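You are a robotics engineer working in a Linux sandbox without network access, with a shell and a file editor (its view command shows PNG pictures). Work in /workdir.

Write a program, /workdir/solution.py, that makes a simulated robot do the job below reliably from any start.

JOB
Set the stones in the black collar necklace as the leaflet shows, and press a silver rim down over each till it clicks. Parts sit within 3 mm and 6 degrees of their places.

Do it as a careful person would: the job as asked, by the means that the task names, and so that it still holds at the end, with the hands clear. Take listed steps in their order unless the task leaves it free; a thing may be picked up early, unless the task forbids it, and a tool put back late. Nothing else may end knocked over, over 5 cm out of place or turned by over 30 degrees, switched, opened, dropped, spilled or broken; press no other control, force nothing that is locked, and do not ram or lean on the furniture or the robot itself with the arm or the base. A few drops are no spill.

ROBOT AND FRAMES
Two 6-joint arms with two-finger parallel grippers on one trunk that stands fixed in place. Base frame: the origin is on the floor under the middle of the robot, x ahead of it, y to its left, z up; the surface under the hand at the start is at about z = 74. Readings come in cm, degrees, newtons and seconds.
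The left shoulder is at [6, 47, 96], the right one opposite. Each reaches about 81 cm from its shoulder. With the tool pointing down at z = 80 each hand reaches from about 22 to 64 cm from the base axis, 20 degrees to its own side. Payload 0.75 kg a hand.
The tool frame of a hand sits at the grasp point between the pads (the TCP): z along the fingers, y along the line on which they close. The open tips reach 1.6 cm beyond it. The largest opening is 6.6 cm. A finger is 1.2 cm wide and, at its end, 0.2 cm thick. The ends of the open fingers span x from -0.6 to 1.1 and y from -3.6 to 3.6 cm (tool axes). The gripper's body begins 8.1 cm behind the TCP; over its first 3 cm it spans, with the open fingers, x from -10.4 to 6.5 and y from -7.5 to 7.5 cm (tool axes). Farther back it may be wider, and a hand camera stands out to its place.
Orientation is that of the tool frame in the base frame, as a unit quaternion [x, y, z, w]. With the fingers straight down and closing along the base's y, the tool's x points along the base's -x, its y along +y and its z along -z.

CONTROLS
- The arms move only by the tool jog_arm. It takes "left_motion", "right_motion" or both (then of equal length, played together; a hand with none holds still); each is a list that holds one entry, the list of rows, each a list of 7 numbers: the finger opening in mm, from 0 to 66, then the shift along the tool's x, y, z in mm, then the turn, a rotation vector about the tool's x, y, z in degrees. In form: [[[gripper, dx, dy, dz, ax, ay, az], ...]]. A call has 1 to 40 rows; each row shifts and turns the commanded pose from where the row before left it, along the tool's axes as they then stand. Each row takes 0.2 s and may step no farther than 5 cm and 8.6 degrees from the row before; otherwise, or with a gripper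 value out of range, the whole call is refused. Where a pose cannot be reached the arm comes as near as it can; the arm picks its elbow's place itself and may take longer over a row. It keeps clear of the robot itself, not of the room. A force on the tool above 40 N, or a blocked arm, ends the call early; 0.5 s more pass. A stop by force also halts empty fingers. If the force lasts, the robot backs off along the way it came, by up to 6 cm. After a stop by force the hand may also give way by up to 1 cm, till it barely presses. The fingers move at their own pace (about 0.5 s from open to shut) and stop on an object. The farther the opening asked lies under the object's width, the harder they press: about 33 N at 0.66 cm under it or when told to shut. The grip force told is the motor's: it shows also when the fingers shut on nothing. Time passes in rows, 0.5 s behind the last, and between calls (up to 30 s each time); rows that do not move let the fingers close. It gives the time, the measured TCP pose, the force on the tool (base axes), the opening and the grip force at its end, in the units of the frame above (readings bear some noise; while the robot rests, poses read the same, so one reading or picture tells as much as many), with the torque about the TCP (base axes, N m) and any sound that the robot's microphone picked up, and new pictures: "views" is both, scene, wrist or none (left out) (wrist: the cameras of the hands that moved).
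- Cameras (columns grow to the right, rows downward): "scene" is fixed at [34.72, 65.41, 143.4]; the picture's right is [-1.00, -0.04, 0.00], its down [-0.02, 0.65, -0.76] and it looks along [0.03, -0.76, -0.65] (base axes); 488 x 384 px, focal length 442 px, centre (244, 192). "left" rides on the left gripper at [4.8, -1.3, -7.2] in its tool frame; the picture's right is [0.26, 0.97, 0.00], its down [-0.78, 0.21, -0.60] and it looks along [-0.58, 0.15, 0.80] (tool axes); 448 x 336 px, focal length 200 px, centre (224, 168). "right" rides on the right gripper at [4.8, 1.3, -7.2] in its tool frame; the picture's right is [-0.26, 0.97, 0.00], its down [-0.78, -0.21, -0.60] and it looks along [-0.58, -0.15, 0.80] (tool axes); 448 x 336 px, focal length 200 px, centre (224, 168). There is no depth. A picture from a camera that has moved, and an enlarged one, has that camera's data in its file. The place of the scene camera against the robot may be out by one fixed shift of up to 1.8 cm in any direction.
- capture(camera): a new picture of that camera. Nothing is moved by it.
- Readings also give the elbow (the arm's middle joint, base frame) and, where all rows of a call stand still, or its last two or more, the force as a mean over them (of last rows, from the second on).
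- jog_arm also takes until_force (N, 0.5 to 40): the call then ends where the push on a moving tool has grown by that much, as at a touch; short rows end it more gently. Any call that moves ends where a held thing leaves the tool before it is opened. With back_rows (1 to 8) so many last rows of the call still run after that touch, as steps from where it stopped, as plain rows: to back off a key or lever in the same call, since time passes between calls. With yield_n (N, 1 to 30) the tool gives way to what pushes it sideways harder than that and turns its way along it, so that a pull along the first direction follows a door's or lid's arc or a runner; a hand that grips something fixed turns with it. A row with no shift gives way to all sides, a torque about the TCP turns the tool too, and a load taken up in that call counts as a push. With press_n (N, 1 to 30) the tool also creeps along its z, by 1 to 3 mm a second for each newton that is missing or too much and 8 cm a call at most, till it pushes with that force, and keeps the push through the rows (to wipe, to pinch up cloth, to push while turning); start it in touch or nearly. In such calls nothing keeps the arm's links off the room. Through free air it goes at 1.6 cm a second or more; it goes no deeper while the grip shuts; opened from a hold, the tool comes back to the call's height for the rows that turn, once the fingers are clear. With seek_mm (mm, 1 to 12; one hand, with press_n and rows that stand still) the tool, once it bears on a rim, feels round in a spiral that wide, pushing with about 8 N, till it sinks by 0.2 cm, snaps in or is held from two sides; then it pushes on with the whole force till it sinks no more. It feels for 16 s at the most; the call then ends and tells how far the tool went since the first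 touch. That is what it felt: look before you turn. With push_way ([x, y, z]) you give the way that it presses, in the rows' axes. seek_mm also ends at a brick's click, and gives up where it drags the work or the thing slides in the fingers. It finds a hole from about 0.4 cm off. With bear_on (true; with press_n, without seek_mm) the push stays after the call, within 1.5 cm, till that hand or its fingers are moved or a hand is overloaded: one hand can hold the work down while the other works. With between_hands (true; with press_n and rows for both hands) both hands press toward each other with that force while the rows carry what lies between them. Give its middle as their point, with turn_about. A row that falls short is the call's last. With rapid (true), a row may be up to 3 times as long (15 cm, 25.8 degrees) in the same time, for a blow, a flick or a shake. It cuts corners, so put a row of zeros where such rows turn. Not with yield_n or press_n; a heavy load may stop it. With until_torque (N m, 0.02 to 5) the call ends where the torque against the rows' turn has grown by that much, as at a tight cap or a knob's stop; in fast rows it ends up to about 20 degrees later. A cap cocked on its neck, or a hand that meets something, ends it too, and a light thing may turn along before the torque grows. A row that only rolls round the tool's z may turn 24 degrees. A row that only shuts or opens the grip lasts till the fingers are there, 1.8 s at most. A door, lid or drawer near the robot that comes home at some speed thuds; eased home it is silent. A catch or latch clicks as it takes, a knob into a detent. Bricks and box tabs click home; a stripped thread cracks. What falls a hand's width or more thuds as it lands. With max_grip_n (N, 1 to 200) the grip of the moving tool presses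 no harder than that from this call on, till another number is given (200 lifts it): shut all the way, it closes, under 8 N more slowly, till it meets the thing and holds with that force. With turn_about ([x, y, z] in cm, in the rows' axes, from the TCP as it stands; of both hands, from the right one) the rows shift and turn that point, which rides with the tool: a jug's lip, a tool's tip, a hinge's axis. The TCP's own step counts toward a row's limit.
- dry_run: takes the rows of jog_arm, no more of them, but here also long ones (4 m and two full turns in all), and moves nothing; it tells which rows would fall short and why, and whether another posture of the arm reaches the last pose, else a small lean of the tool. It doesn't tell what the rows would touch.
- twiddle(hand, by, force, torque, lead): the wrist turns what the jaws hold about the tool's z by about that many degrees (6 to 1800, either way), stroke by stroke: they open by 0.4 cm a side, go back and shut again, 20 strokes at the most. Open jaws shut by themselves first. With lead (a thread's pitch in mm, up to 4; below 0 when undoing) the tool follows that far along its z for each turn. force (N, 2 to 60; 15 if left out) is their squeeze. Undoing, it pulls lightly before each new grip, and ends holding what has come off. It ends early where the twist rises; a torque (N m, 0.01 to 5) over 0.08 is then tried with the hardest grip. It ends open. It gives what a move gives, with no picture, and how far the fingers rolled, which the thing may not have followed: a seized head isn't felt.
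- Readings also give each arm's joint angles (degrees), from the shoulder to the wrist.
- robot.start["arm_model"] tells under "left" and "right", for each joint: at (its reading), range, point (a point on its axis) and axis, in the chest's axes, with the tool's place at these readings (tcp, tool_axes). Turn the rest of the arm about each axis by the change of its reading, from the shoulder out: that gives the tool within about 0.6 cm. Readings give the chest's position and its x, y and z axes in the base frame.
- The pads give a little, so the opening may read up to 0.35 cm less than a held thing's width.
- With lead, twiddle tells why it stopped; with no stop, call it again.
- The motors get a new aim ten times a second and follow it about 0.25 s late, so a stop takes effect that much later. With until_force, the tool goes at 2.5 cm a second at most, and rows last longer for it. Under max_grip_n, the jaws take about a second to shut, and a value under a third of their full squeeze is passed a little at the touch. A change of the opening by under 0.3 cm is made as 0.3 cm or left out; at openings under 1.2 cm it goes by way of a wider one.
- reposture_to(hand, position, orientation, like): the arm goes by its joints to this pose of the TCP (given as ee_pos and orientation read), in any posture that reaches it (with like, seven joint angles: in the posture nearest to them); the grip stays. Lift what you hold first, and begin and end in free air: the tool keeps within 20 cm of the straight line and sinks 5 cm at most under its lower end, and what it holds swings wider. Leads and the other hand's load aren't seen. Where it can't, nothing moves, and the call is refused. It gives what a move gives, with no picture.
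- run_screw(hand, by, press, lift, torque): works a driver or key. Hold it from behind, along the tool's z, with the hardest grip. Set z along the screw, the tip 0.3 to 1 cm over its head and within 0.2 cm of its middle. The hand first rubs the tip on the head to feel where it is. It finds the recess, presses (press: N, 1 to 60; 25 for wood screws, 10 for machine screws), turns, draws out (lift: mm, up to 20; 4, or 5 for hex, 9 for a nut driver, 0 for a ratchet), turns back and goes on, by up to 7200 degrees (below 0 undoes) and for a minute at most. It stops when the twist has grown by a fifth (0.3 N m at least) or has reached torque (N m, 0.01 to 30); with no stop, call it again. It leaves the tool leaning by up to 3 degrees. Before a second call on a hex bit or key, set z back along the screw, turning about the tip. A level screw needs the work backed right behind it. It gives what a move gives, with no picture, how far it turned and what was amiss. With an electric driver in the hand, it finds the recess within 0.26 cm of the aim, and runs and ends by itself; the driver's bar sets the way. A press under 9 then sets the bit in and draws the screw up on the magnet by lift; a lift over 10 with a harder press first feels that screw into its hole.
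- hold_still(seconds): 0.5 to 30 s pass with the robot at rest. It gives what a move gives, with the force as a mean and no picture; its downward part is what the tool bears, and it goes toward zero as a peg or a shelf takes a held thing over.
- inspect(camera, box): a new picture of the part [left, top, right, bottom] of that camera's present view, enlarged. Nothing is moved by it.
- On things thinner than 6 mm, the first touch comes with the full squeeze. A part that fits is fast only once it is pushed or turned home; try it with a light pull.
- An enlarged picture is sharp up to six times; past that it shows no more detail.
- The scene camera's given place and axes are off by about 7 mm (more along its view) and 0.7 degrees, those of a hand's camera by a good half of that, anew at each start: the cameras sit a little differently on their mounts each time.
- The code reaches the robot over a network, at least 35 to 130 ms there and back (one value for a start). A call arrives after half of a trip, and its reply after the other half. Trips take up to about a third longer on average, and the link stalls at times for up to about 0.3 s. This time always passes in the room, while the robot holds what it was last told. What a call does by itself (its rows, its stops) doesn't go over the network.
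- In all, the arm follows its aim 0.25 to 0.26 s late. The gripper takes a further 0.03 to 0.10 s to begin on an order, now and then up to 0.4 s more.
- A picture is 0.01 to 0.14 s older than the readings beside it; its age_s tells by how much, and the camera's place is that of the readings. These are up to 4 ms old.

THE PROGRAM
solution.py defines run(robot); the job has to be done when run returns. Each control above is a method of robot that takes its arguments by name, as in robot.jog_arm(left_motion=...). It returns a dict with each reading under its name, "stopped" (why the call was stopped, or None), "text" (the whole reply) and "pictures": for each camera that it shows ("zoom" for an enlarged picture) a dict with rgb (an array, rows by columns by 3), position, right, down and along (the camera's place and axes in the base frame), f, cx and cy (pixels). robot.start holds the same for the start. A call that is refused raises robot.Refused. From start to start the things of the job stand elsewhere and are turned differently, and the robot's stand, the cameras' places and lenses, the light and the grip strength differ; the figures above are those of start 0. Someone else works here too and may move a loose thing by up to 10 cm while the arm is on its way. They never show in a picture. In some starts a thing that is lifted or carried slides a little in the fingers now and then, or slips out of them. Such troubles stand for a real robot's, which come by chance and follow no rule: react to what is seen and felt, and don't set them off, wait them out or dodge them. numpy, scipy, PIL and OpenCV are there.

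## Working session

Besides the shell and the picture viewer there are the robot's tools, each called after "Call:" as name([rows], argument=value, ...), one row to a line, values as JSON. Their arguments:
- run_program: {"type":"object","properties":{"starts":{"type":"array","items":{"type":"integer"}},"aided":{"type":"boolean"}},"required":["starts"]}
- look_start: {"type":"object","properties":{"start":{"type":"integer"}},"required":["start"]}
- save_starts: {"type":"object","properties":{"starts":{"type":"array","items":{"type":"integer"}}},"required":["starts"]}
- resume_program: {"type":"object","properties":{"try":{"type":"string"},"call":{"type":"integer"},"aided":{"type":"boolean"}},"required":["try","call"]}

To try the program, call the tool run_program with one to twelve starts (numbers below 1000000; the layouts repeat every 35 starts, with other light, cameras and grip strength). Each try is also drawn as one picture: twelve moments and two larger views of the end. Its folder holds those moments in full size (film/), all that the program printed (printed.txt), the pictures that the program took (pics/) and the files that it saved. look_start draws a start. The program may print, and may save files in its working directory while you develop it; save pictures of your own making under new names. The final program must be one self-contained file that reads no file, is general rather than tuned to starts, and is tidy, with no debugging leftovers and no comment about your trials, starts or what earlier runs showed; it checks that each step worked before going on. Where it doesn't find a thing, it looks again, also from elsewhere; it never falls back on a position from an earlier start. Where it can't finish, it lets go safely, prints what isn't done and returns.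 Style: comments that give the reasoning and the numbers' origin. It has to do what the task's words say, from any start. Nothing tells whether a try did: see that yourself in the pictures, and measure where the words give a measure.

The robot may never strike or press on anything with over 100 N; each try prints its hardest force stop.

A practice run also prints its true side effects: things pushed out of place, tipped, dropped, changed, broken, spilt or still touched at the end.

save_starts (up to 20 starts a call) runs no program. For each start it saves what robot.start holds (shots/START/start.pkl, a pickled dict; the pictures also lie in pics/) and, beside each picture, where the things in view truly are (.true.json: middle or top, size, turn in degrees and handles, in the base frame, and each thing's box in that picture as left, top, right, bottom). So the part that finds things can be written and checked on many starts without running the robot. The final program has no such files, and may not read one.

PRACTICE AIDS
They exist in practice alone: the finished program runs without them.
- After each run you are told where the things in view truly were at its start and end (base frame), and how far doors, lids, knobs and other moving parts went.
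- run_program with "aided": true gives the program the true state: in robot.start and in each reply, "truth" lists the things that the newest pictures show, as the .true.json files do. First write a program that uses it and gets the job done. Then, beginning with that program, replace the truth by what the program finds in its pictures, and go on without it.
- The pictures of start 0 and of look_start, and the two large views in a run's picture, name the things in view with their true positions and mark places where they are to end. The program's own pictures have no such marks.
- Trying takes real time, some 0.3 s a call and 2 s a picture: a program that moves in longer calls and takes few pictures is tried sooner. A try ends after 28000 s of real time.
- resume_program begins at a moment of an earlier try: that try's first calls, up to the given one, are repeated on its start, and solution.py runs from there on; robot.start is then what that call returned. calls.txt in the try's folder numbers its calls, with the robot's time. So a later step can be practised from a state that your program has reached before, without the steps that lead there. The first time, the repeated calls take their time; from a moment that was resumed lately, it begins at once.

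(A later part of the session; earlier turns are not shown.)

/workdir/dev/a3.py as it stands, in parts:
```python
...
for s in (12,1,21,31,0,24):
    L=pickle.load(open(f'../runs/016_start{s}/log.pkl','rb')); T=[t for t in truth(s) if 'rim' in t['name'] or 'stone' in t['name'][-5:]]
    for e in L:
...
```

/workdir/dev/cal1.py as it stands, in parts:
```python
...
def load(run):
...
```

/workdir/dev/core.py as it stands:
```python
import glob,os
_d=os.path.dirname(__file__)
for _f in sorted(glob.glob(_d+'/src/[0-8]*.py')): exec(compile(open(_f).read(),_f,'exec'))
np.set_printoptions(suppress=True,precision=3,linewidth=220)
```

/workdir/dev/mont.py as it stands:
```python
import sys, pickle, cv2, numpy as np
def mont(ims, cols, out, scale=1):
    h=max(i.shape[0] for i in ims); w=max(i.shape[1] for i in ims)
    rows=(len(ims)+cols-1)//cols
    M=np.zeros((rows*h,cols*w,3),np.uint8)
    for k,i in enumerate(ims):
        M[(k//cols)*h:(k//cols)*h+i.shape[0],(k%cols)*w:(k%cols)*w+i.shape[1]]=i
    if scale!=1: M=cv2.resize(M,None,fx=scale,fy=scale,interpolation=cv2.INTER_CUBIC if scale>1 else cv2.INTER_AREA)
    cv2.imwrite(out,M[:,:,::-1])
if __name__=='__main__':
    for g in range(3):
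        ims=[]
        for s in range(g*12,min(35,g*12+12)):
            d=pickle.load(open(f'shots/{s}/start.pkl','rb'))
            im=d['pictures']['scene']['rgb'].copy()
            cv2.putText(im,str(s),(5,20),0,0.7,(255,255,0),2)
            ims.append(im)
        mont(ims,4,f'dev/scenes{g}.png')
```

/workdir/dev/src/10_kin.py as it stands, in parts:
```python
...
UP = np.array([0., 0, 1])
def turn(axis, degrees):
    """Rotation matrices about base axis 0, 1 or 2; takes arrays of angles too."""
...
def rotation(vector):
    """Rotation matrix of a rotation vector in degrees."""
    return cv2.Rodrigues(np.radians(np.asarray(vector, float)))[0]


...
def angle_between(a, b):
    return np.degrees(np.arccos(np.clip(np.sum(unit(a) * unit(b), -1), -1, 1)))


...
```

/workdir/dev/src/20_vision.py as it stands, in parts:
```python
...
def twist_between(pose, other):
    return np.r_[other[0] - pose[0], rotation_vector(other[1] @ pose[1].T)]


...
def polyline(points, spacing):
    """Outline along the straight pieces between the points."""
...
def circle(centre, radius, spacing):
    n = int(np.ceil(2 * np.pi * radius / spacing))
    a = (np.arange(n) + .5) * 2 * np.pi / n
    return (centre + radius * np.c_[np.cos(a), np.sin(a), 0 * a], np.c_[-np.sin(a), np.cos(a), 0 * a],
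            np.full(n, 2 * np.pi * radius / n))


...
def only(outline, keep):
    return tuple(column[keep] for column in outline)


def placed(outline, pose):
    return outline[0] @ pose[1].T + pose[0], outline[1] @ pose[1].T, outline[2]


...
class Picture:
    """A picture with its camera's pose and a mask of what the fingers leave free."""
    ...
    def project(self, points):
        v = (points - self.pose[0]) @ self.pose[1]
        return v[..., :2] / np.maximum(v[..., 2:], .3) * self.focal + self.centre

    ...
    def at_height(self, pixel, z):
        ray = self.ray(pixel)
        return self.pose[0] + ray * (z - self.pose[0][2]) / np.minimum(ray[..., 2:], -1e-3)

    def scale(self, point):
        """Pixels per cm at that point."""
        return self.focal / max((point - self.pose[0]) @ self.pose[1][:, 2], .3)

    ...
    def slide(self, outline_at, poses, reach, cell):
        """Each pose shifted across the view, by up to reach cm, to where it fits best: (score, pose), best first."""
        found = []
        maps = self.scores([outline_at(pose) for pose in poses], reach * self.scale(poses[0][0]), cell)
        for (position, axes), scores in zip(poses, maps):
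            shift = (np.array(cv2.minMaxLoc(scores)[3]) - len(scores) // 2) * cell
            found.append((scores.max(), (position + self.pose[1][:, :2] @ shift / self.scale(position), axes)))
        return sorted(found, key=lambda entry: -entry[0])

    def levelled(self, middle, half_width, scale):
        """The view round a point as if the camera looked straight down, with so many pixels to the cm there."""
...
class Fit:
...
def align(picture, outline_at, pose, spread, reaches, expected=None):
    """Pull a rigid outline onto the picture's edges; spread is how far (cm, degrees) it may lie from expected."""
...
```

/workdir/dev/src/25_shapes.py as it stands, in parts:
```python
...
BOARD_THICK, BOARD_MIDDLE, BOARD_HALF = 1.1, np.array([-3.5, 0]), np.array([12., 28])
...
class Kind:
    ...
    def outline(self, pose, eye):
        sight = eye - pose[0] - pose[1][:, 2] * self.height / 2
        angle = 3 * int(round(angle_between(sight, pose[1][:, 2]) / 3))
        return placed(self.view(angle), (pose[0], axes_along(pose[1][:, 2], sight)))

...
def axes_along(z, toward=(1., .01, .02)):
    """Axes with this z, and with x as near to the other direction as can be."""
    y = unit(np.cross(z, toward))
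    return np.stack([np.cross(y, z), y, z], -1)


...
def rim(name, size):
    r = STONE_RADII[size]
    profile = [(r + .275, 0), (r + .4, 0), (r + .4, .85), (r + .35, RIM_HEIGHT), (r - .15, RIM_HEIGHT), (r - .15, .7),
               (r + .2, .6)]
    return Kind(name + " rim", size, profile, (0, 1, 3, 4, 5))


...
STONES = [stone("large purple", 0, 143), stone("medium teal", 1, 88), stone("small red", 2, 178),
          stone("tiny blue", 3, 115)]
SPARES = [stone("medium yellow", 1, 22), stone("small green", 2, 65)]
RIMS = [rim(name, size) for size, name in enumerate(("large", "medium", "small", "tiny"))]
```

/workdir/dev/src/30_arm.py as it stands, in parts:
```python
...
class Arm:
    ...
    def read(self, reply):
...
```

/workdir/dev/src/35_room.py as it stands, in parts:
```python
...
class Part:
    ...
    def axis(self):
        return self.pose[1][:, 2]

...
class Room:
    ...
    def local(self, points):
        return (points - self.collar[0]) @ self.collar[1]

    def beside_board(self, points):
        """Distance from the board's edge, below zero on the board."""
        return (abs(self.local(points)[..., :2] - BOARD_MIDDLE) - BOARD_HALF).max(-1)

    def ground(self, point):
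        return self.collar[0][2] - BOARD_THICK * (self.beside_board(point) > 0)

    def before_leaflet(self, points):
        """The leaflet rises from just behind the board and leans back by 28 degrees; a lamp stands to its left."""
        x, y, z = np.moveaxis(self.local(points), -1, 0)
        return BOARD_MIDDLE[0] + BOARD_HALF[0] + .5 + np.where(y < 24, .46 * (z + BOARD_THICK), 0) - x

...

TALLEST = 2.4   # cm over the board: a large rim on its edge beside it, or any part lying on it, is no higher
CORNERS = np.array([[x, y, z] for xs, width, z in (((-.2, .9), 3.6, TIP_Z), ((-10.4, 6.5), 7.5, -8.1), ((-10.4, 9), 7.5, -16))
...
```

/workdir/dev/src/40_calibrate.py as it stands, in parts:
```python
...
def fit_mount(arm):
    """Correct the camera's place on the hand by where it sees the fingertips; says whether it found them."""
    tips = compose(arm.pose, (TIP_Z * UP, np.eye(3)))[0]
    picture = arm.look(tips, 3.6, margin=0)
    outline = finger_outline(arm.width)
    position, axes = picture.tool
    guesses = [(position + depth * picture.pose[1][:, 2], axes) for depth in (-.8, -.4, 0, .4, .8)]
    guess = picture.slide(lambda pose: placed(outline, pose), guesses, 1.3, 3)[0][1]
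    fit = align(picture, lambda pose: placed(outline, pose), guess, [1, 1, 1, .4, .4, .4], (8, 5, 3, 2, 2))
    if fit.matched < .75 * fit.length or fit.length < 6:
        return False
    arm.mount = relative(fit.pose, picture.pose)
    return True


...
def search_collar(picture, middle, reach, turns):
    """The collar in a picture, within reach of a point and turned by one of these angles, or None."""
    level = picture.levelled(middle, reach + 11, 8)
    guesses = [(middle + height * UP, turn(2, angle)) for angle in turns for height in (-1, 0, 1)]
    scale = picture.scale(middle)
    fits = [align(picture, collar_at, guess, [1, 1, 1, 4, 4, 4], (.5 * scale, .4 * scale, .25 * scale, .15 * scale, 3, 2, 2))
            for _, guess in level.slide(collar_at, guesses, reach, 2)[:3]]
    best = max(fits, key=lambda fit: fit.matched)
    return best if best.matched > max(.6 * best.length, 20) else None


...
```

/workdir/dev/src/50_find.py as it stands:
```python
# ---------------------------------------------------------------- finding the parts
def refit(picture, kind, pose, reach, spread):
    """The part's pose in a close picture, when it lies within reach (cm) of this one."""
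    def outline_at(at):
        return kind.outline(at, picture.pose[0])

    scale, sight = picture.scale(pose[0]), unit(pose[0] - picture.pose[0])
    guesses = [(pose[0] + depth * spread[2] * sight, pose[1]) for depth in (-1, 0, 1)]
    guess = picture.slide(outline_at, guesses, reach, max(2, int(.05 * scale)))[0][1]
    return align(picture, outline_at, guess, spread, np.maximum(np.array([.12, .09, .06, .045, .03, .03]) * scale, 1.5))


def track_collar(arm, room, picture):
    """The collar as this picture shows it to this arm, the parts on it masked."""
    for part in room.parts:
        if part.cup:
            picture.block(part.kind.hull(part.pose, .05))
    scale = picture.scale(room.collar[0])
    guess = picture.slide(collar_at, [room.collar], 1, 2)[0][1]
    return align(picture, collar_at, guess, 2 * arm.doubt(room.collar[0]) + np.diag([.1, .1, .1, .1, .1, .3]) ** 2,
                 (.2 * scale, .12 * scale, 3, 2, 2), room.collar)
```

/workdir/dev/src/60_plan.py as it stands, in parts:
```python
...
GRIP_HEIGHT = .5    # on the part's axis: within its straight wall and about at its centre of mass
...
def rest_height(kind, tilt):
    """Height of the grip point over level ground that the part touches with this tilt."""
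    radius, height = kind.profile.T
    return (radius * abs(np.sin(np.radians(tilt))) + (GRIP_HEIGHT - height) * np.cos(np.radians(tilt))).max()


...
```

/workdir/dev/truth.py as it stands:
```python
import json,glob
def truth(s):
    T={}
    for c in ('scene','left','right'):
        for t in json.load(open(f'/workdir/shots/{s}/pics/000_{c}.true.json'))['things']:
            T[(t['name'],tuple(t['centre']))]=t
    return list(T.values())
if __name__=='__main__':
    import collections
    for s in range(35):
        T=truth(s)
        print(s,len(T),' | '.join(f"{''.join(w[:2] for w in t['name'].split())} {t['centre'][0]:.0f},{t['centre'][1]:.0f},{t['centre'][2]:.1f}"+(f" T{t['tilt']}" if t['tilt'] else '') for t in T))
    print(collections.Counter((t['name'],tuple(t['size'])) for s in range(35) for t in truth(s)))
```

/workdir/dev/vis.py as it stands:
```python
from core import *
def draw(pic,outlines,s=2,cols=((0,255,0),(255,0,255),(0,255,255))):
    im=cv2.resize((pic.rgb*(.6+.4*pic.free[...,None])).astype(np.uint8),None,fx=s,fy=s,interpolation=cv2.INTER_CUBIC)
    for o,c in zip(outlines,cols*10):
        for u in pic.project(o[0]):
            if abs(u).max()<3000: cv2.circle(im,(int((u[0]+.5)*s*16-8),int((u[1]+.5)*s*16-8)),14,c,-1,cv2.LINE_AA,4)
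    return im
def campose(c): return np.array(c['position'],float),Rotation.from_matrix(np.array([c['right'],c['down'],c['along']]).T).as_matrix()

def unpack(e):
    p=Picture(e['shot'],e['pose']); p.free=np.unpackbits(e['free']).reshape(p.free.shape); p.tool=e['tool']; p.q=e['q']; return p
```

View /workdir/dev/m.png

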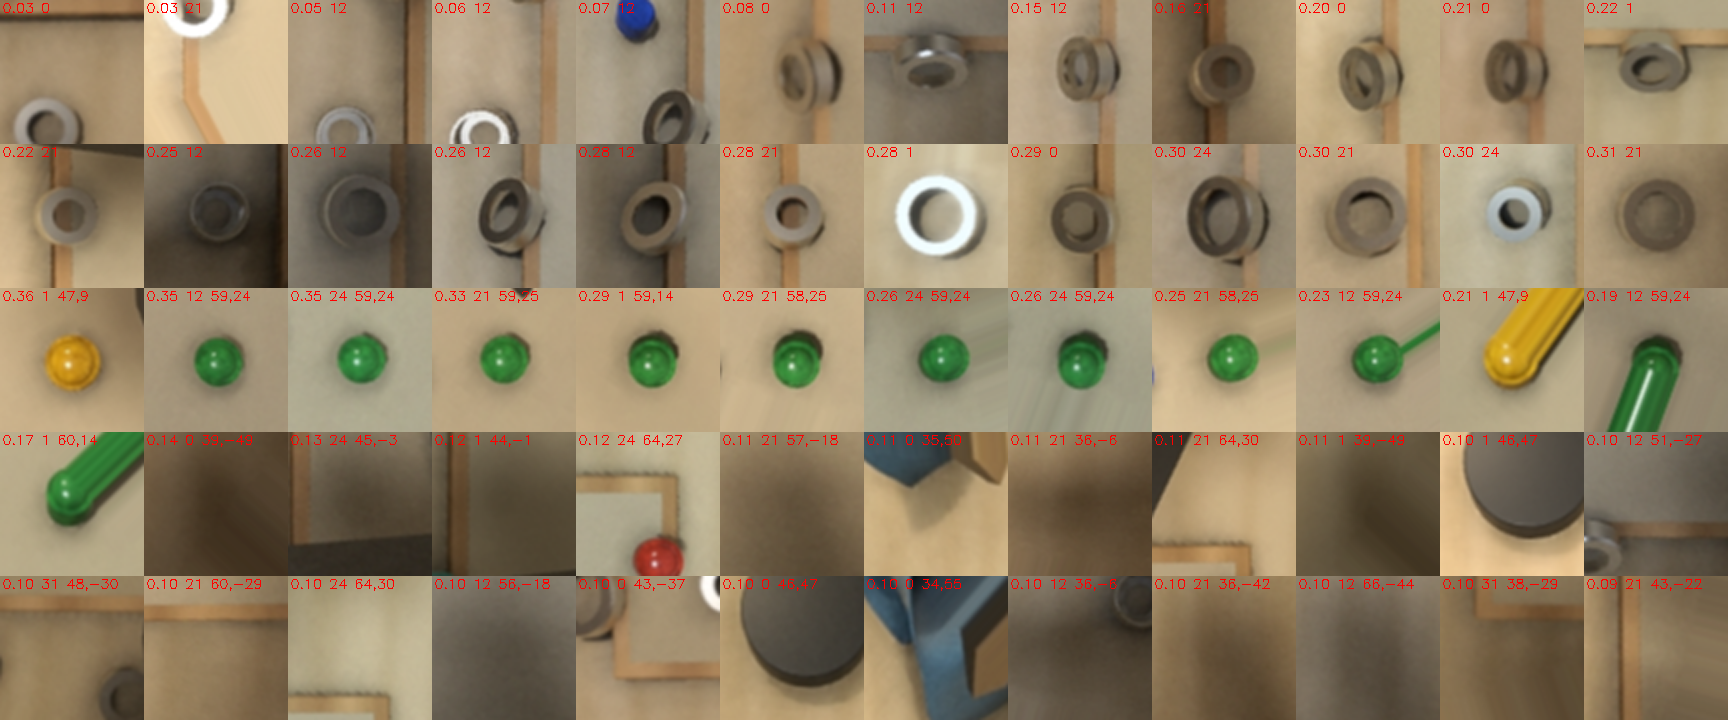

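```bash
cd /workdir/dev; python3 - <<'E'
import re
s=open('src/20_vision.py').read()
s=s.replace('''        """Each pose shifted across the view, by up to reach cm, to where it fits best: (score, pose), best first."""
        found = []
        maps = self.scores([outline_at(pose) for pose in poses], reach * self.scale(poses[0][0]), cell)
        for (position, axes), scores in zip(poses, maps):
            shift = (np.array(cv2.minMaxLoc(scores)[3]) - len(scores) // 2) * cell
            found.append((scores.max(), (position + self.pose[1][:, :2] @ shift / self.scale(position), axes)))
        return sorted(found, key=lambda entry: -entry[0])
''','''        """Shift each pose across the view, by up to reach cm, to where it fits best; gives the scores and the poses."""
        merits, found = [], []
        maps = self.scores([outline_at(pose) for pose in poses], reach * self.scale(poses[0][0]), cell)
        for (position, axes), scores in zip(poses, maps):
            shift = (np.array(cv2.minMaxLoc(scores)[3]) - len(scores) // 2) * cell
            merits.append(scores.max() / self.scale(poses[0][0]))
            found.append((position + self.pose[1][:, :2] @ shift / self.scale(position), axes))
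        return np.array(merits), found

    def best_slide(self, outline_at, poses, reach, cell):
        merits, found = self.slide(outline_at, poses, reach, cell)
        return found[merits.argmax()]
''')
open('src/20_vision.py','w').write(s)
s=open('src/40_calibrate.py').read()
s=s.replace("picture.slide(lambda pose: placed(outline, pose), guesses, 1.3, 3)[0][1]","picture.best_slide(lambda pose: placed(outline, pose), guesses, 1.3, 3)")
s=s.replace('''    fits = [align(picture, collar_at, guess, [1, 1, 1, 4, 4, 4], (.5 * scale, .4 * scale, .25 * scale, .15 * scale, 3, 2, 2))
            for _, guess in level.slide(collar_at, guesses, reach, 2)[:3]]
''','''    merits, guesses = level.slide(collar_at, guesses, reach, 2)
    fits = [align(picture, collar_at, guesses[i], [1, 1, 1, 4, 4, 4], (.5 * scale, .4 * scale, .25 * scale, .15 * scale, 3, 2, 2))
            for i in np.argsort(-merits)[:3]]
''')
open('src/40_calibrate.py','w').write(s)
s=open('src/50_find.py').read()
s=s.replace("picture.slide(outline_at, guesses, reach, max(2, int(.05 * scale)))[0][1]","picture.best_slide(outline_at, guesses, reach, max(2, int(.05 * scale)))")
s=s.replace("picture.slide(collar_at, [room.collar], 1, 2)[0][1]","picture.best_slide(collar_at, [room.collar], 1, 2)")
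s+='''

def directions(tilts, spacing):
    """Unit vectors with these tilts from upright, about that many degrees apart all round."""
    return np.vstack([turn(2, np.linspace(0, 360, max(round(360 * np.sin(np.radians(tilt)) / spacing), 1), endpoint=False))
                      @ turn(1, tilt)[:, 2] for tilt in tilts])


def resting(room, kind, ray_from, point, axis):
    """The pose of a part with this axis that is seen at the point, when it lies on what is under it."""
    tilt = angle_between(axis, UP)
    if 12 < tilt < 70 and abs(room.beside_board(point)) < kind.radius + .5:
        z = room.collar[0][2] + .1  # it leans on the board's edge
    else:
        z = room.ground(point) + rest_height(kind, tilt) + (kind.height / 2 - GRIP_HEIGHT) * axis[2]
    middle = ray_from + (point - ray_from) * (z - ray_from[2]) / (point[2] - ray_from[2])
    return middle - axis * kind.height / 2, axes_along(axis)


def merit(fit):
    """Outline that lies on edges speaks for a fit, and the rest against it; but faint edges are often missed."""
    return fit.matched - .4 * fit.length


def identify(pictures, room, kinds, point, axes, reach):
    """Which of the kinds lies near the point, and how: (kind, a fit for each picture), the best first."""
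    tried = []
    for kind in kinds:
        merits, poses = zip(*[picture.slide(lambda pose: kind.outline(pose, picture.pose[0]),
                                            [resting(room, kind, picture.pose[0], point, axis) for axis in axes],
                                            reach, max(1, round(.08 * picture.scale(point)))) for picture in pictures])
        tried += [(total, kind, [found[i] for found in poses]) for i, total in enumerate(sum(merits))]
    tried.sort(key=lambda entry: -entry[0])
    best = []
    for _, kind, poses in tried:
        if all(kind is not other or angle_between(poses[0][1][:, 2], theirs[0][1][:, 2]) > 25 for other, theirs in best):
            best.append((kind, poses))
            if len(best) == 4:
                break
    return sorted([(kind, settle(pictures, kind, poses)) for kind, poses in best],
                  key=lambda entry: -sum(map(merit, entry[1])))


def settle(pictures, kind, poses):
    """Fit a part in several pictures. They share its axis, but each has its own error of some mm in the place."""
    start, spread = poses, np.array([.3, .3, .3, 8, 8, 8])
    for reach in (.16, .12, .09, .06, .04, .03):
        fits = [align(picture, lambda at: kind.outline(at, picture.pose[0]), pose, spread,
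                      [max(reach * picture.scale(pose[0]), 1.5)], (first[0], pose[1]))
                for picture, pose, first in zip(pictures, poses, start)]
        weights = [np.linalg.inv(np.linalg.inv(fit.information + np.diag(1 / spread ** 2))[3:, 3:] + np.eye(3)) for fit in fits]
        turns = [weight @ twist_between(poses[0], fit.pose)[3:] for weight, fit in zip(weights, fits)]
        axes = rotation(np.linalg.solve(sum(weights), sum(turns))) @ poses[0][1]
        poses = [(fit.pose[0] + (fit.pose[1] - axes)[:, 2] * kind.height / 2, axes) for fit in fits]
    return [Fit(pose, fit.information, fit.length, fit.matched) for pose, fit in zip(poses, fits)]


SURVEY_SCALE = 12   # pixels to the cm in the levelled picture, about what the camera gives from the survey's height


def colour_mask(rgb, kind):
    hue, saturation, value = np.moveaxis(cv2.cvtColor(rgb, cv2.COLOR_RGB2HSV).astype(int), -1, 0)
    # Wood has a hue of 10 to 25 and a saturation of up to 170, so red and yellow have to be stronger than that.
    strength, width = {178: (150, 7), 22: (190, 6)}.get(kind.hue, (80, 11))
    return (abs((hue - kind.hue + 90) % 180 - 90) <= width) & (saturation > strength) & (value > 25)


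def ring_spots(level):
    """Pixels round which edges run on all sides, as round a rim. Grain and the board's edge run one way only."""
    n = int(1.9 * SURVEY_SCALE)
    y, x = np.mgrid[-n:n + 1, -n:n + 1] / SURVEY_SCALE
    radius, angle, field = np.hypot(x, y) + 1e-9, 2 * np.arctan2(y, x), level.field(1).astype(np.float32)
    sides = []
    for side in np.arange(4) * np.pi / 2:
        weights = ((radius > .5) & (radius < 1.8)) / radius * np.maximum(np.cos(angle - side), 0) ** 2
        sides.append(sum(cv2.filter2D(field[..., i], -1, weights * wave(angle)) for i, wave in enumerate((np.cos, np.sin)))
                     / weights.sum())
    roundness = np.min(sides, 0)
    return np.argwhere((roundness == cv2.dilate(roundness, np.ones((n + 9, n + 9)))) & (roundness > .05))[:, ::-1]


def spot_parts(picture, room, middle):
    """The parts in a picture taken from high up, each with how well it fits."""
    level = picture.levelled(middle, 22, SURVEY_SCALE)
    spots = []
    for kind in STONES + SPARES:
        mask = cv2.morphologyEx(colour_mask(level.rgb, kind) * level.free, cv2.MORPH_OPEN, np.ones((3, 3)))
        _, _, stats, pixels = cv2.connectedComponentsWithStats(mask)
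        share = stats[:, cv2.CC_STAT_AREA] / (np.pi * (kind.radius * SURVEY_SCALE) ** 2)
        spots += [([kind], pixel) for pixel in pixels[(share > .3) & (share < 2.2)]]
    stones = [pixel for _, pixel in spots]
    spots += [(RIMS, pixel) for pixel in ring_spots(level)
              if all(np.linalg.norm(pixel - other) > 2 * SURVEY_SCALE for other in stones)]
    found = []
    for kinds, pixel in spots:
        point = level.at_height(pixel, middle[2])
        if not room.on_table(point) or np.linalg.norm(room.local(point)[:2]) < 10.5:
            continue
        tilts = (0, 20, 35, 50, 90, 180) if abs(room.beside_board(point)) < 2.5 else (0, 90, 180)
        kind, (fit,) = identify([picture], room, kinds, point, directions(tilts, 25), .7)[0]
        found.append((Part(kind, fit.pose), fit))
    return found
'''
open('src/50_find.py','w').write(s)
s=open('src/35_room.py').read()
s=s.replace('''    def before_leaflet(self''','''    def on_table(self, points):
        """Whether points lie on the table's free part, between the robot's stand and the leaflet."""
        return (points[..., 0] > TABLE_EDGE) & (abs(points[..., 1]) < TABLE_HALF) \\
            & (self.local(points)[..., 0] < BOARD_MIDDLE[0] + BOARD_HALF[0] + np.where(abs(self.local(points)[..., 1]) < 20, 1, 6))

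    def before_leaflet(self''')
s=s.replace("TALLEST = 2.4","TABLE_EDGE, TABLE_HALF = 22, 56\nTALLEST = 2.4")
open('src/35_room.py','w').write(s)
E
cat > a4.py <<'E'
import pickle,sys,time
from vis import *
from mont import mont
from truth import truth
pos=[]; neg=[]; 
def crop(p,part,f,txt):
    im=draw(p,[part.kind.outline(part.pose,p.pose[0])],1); u=p.project(part.middle)
    im=cv2.getRectSubPix(p.rgb,(72,72),(float(u[0]),float(u[1]))); im=cv2.resize(im,None,fx=2,fy=2,interpolation=cv2.INTER_CUBIC)
    for v in p.project(part.kind.outline(part.pose,p.pose[0])[0])[::2]: cv2.circle(im,tuple(((v-u)*2+71.5).round().astype(int).tolist()),0,(0,255,0))
    cv2.putText(im,txt,(2,12),0,.42,(255,0,0),1); return im
t0=time.time(); n=0
for s in (12,1,21,31,0,24):
    L=pickle.load(open(f'../runs/016_start{s}/log.pkl','rb')); T=[t for t in truth(s) if 'rim' in t['name'] or 'stone' in t['name'][-5:]]
    hit=set()
    for e in L:
        if e['tag']!='tile': continue
        p=unpack(e); room=Room(e['collar']); mid=np.r_[e['pt'][:2],room.collar[0][2]]; n+=1
        for part,f in spot_parts(p,room,mid):
            if part.kind in SPARES: continue
            d=[np.linalg.norm(part.middle[:2]-t['centre'][:2]) for t in T]; i=int(np.argmin(d)); v=f.matched/max(f.length,.1)
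            if d[i]<2 and T[i]['name'][-3:]==part.kind.name[-3:]:
                ok=T[i]['name'].split()[0]==part.kind.name.split()[0]; hit.add(i)
                pos.append((v,crop(p,part,f,'%.2f %.0f %s T%.0f/%d'%(v,merit(f),'' if ok else 'X',part.tilt,T[i]['tilt'])),ok,abs(part.tilt-T[i]['tilt']),part.kind.hue,d[i],merit(f)))
            else: neg.append((v,crop(p,part,f,'%.2f %.0f %d %.0f,%.0f'%(v,merit(f),s,*part.middle[:2])),merit(f)))
    print(s,'missed',[(t['name'],t['centre']) for i,t in enumerate(T) if i not in hit and 'ye' not in t['name'] and 'gre' not in t['name']])
print((time.time()-t0)/n,len(pos),len(neg))
R=[x for x in pos if not x[4]]; S=[x for x in pos if x[4]]
print('rims',len(R),'size ok',np.mean([x[2] for x in R]),'tilt ok',np.mean([x[3]<15 for x in R]),'stones tilt ok',np.mean([x[3]<15 for x in S]),'d',np.percentile([x[5] for x in pos],[50,90,100]))
print('rim merit',np.sort([x[6] for x in R])[:15].round(1),'neg',np.sort([x[2] for x in neg])[-15:].round(1))
R.sort(key=lambda x:x[6]); neg.sort(key=lambda x:-x[2])
mont([x[1] for x in R[:24]+[x for x in R if not x[2]][:12]+neg[:12]+[x for x in S if x[3]>15][:12]],12,'m.png',1)
E
python3 a4.py
```

```text
12 missed []
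1 missed []
21 missed []
31 missed [('large purple stone', [47.1, 23.4, 75.8])]
0 missed []
24 missed []
0.5965001472720394 185 132
rims 98 size ok 0.9387755102040817 tilt ok 0.8061224489795918 stones tilt ok 0.6436781609195402 d [0.468 0.793 1.516]
rim merit [-0.6  1.1  1.6  1.7  1.8  2.   2.8  2.8  3.1  3.1  3.2  3.6  4.2  4.3  4.4] neg [1.8 1.9 1.9 2.  2.1 2.1 2.2 2.9 3.  3.1 3.6 4.  4.9 4.9 9.5]
```

View /workdir/dev/m.png

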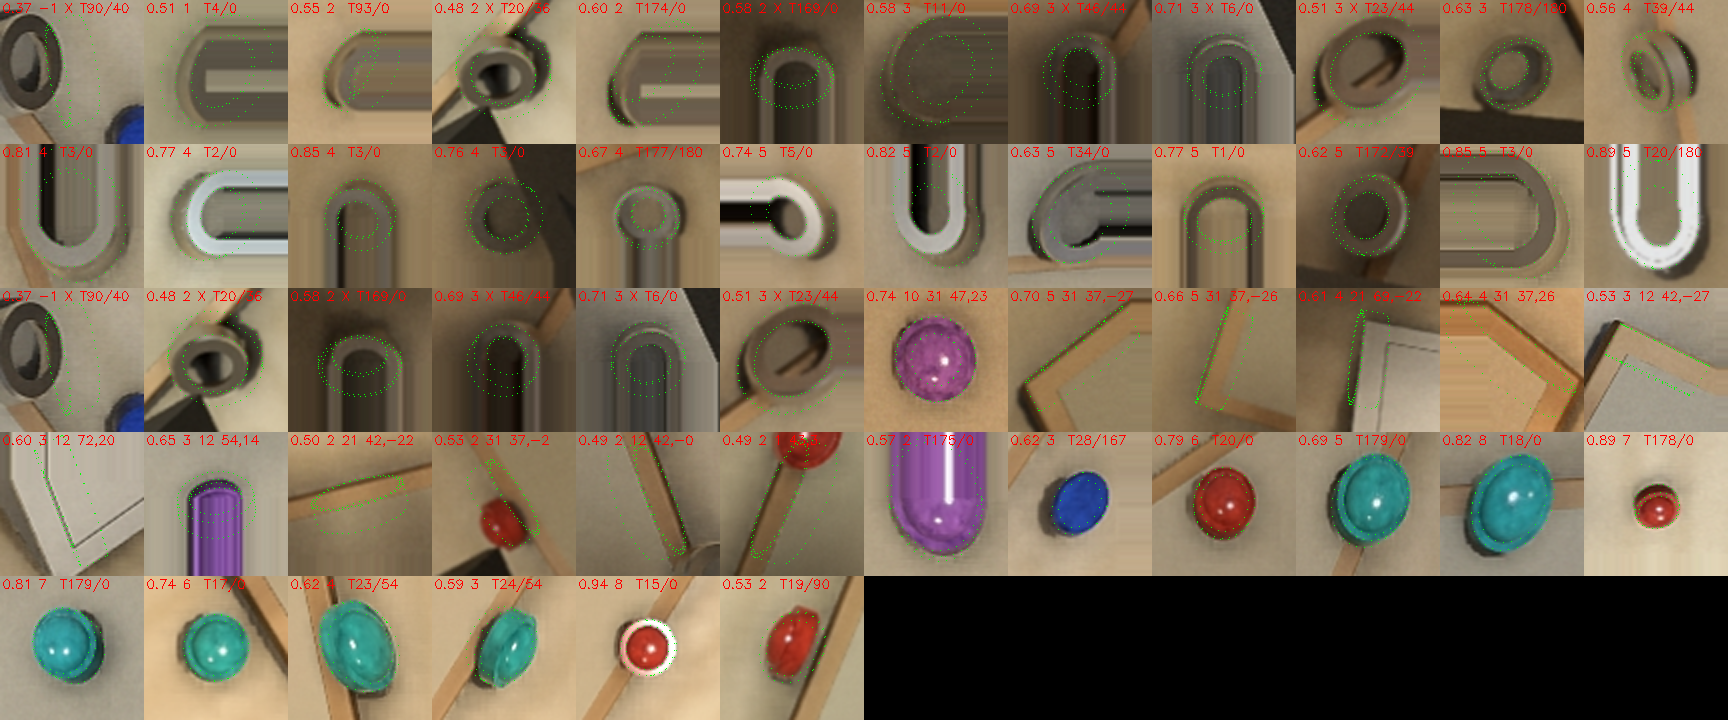

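```bash
cd /workdir/dev; cat > a5.py <<'E'
import pickle,json,collections
from vis import *
H=collections.defaultdict(list); M=[]
def add(name,px,med):
    row=[]
    for g in (np.ones(3),(np.array([1.16,1,.78])/(med/med[1]))):
        c=np.clip(np.median(px,0)*g,0,255).astype(np.uint8); h,s,v=cv2.cvtColor(c[None,None],cv2.COLOR_RGB2HSV)[0,0].astype(int); row+=[h+180*(name=='red' and h<90),s]
    H[name].append(row)
for s in range(35):
    d=pickle.load(open(f'../shots/{s}/start.pkl','rb'))
    for c in ('left','right'):
        im=d['pictures'][c]['rgb']; px=im.reshape(-1,3).astype(float); px=px[(px.mean(1)>70)&(px[:,0]>1.1*px[:,2])]
        if len(px)<500: continue
        med=np.median(px/px[:,1:2],0); M.append(med)
        for t in json.load(open(f'../shots/{s}/pics/000_{c}.true.json'))['things']:
            if t['name'].endswith('stone'):
                l,tp,r,b=t['box']
                if r-l<8 or b-tp<8 or l<2 or tp<2 or r>446 or b>334: continue
                u,v=(l+r)//2,(tp+b)//2; q=im[v-2:v+3,u-2:u+3].reshape(-1,3)
                if np.median(q,0).max()>40: add(t['name'].split()[1],q,med)
print(np.percentile(M,[0,5,50,95,100],axis=0).T)
for k,v in H.items(): print(k,len(v),np.percentile(v,[2,10,50,90,98],axis=0).T.round(0).astype(int).tolist())
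E
python3 a5.py
```

```text
Traceback (most recent call last):
  File "/workdir/dev/a5.py", line 17, in <module>
    l,tp,r,b=t['box']
             ~^^^^^^^
KeyError: 'box'
```

```bash
cd /workdir/dev; sed -i "s/if t\['name'\].endswith('stone'):/if t['name'].endswith('stone') and 'box' in t:/" a5.py; python3 a5.py
```

```text
[[1.038 1.074 1.15  1.223 1.269]
 [1.    1.    1.    1.    1.   ]
 [0.69  0.733 0.776 0.823 0.864]]
purple 39 [[137, 142, 148, 156, 161], [88, 94, 103, 111, 114], [144, 146, 148, 151, 155], [86, 94, 102, 108, 111]]
teal 70 [[80, 83, 86, 88, 89], [112, 122, 138, 156, 181], [83, 84, 86, 87, 88], [116, 125, 138, 154, 181]]
red 63 [[182, 183, 184, 185, 186], [153, 164, 187, 203, 216], [183, 183, 184, 184, 186], [157, 168, 186, 203, 218]]
blue 66 [[113, 113, 115, 117, 118], [112, 122, 151, 171, 182], [113, 114, 115, 116, 118], [105, 125, 151, 166, 183]]
yellow 46 [[18, 19, 20, 22, 23], [168, 176, 187, 200, 203], [18, 19, 20, 20, 21], [174, 178, 189, 200, 203]]
green 9 [[51, 53, 57, 59, 63], [126, 134, 139, 150, 157], [55, 55, 58, 59, 61], [124, 130, 135, 146, 148]]
```

```bash
cd /workdir/dev; cat > a6.py <<'E'
import pickle
from vis import *
from mont import mont
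ims=[]
for s in range(0,35):
    d=pickle.load(open(f'../shots/{s}/start.pkl','rb')); c=d['pictures']['scene']; p=Picture(c,campose(c))
    Y,X=np.meshgrid(np.arange(75,30,-.25),np.arange(85,15,-.25)); px=p.project(np.dstack([X,Y,74+0*X]))
    im=cv2.remap(p.rgb,px.astype(np.float32),None,cv2.INTER_LINEAR); 
    for y in (40,50,60): im[::4,int((75-y)*4)]=(0,255,0)
    for x in (30,50,70): im[int((85-x)*4),::4]=(0,255,0)
    cv2.putText(im,str(s),(2,14),0,.5,(255,255,0),1); ims.append(im)
mont(ims,9,'m.png',1)
E
python3 a6.py
```

```text
(no output)
```

View /workdir/dev/m.png

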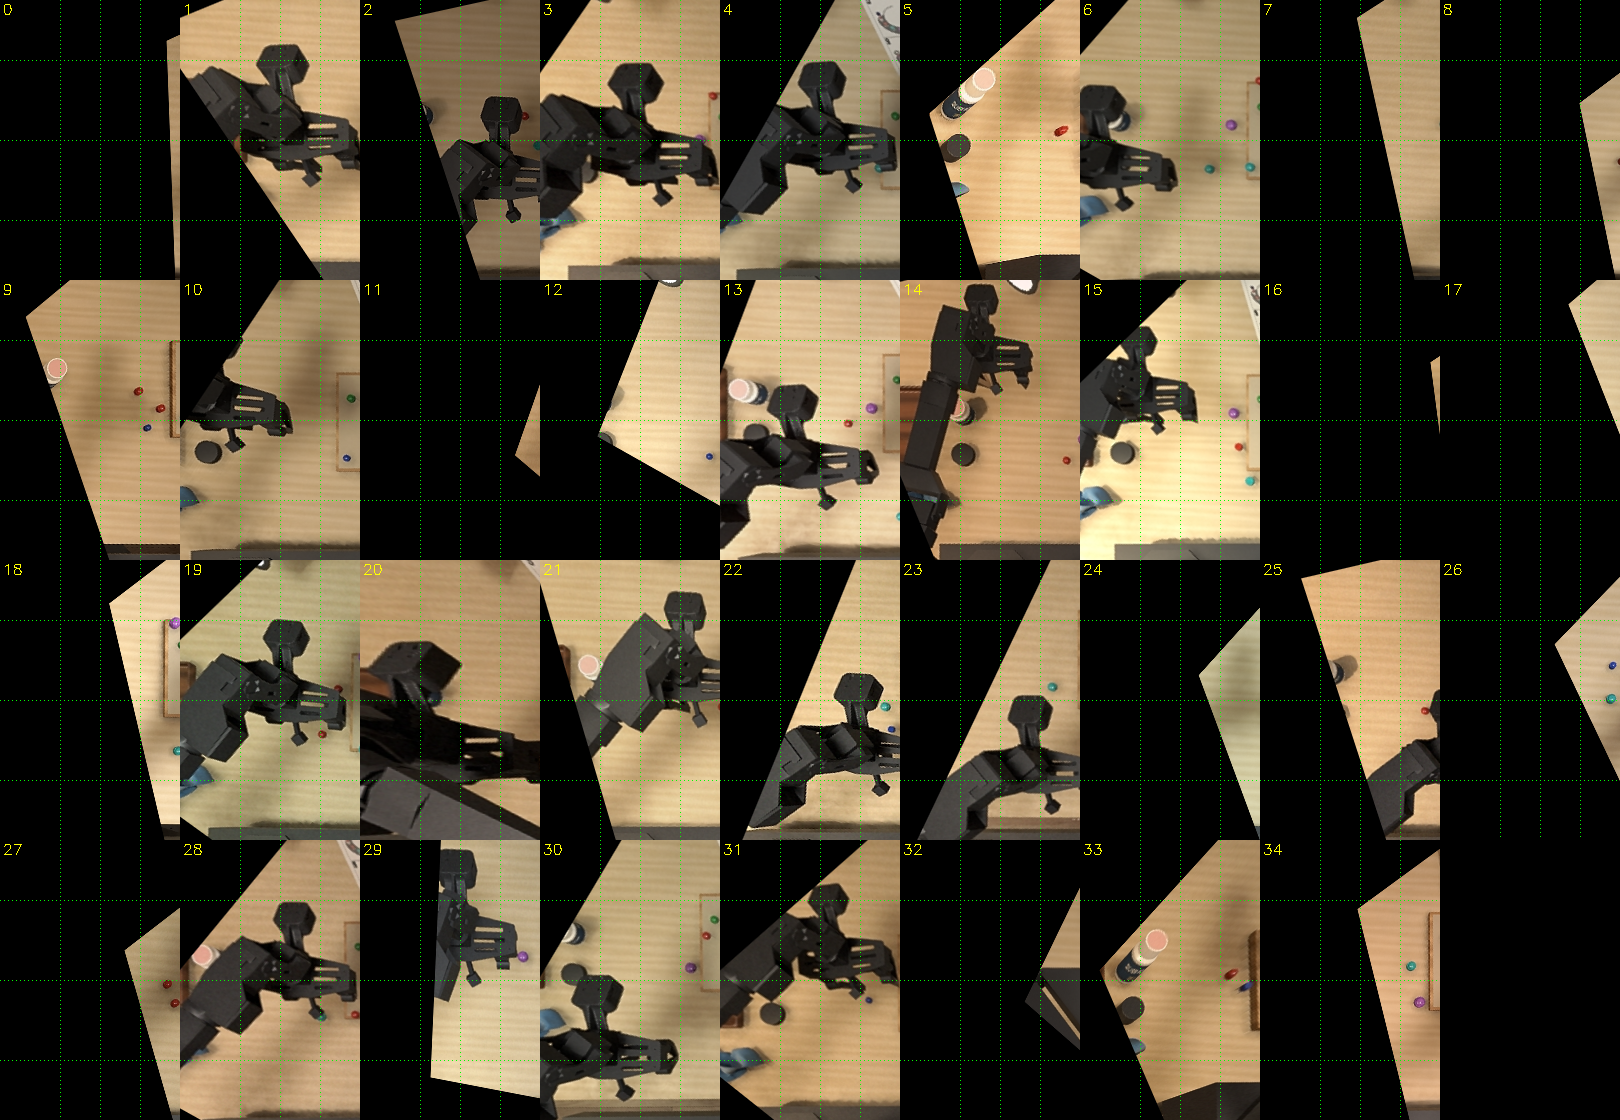

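```bash
cd /workdir/dev; cat > a7.py <<'E'
import pickle
from vis import *
from mont import mont
ims=[]
for s in (5,7,8,9,0,33):
    d=pickle.load(open(f'../shots/{s}/start.pkl','rb')); c=d['pictures']['scene']; p=Picture(c,campose(c))
    outs=[polyline([[18,-60,z],[18,60,z]],2) for z in (74,83.3)]
    im=draw(p,outs,1); ims.append(im); print(s,p.pose[0])
mont(ims,3,'m.png',1.2)
E
python3 a7.py
```

```text
5 [  7.12 116.93 114.63]
7 [ 24.96  95.64 160.67]
8 [ 23.43  78.38 112.75]
9 [ 19.48 106.74 151.01]
0 [ 34.72  65.41 143.4 ]
33 [ -0.96 114.41 112.49]
```

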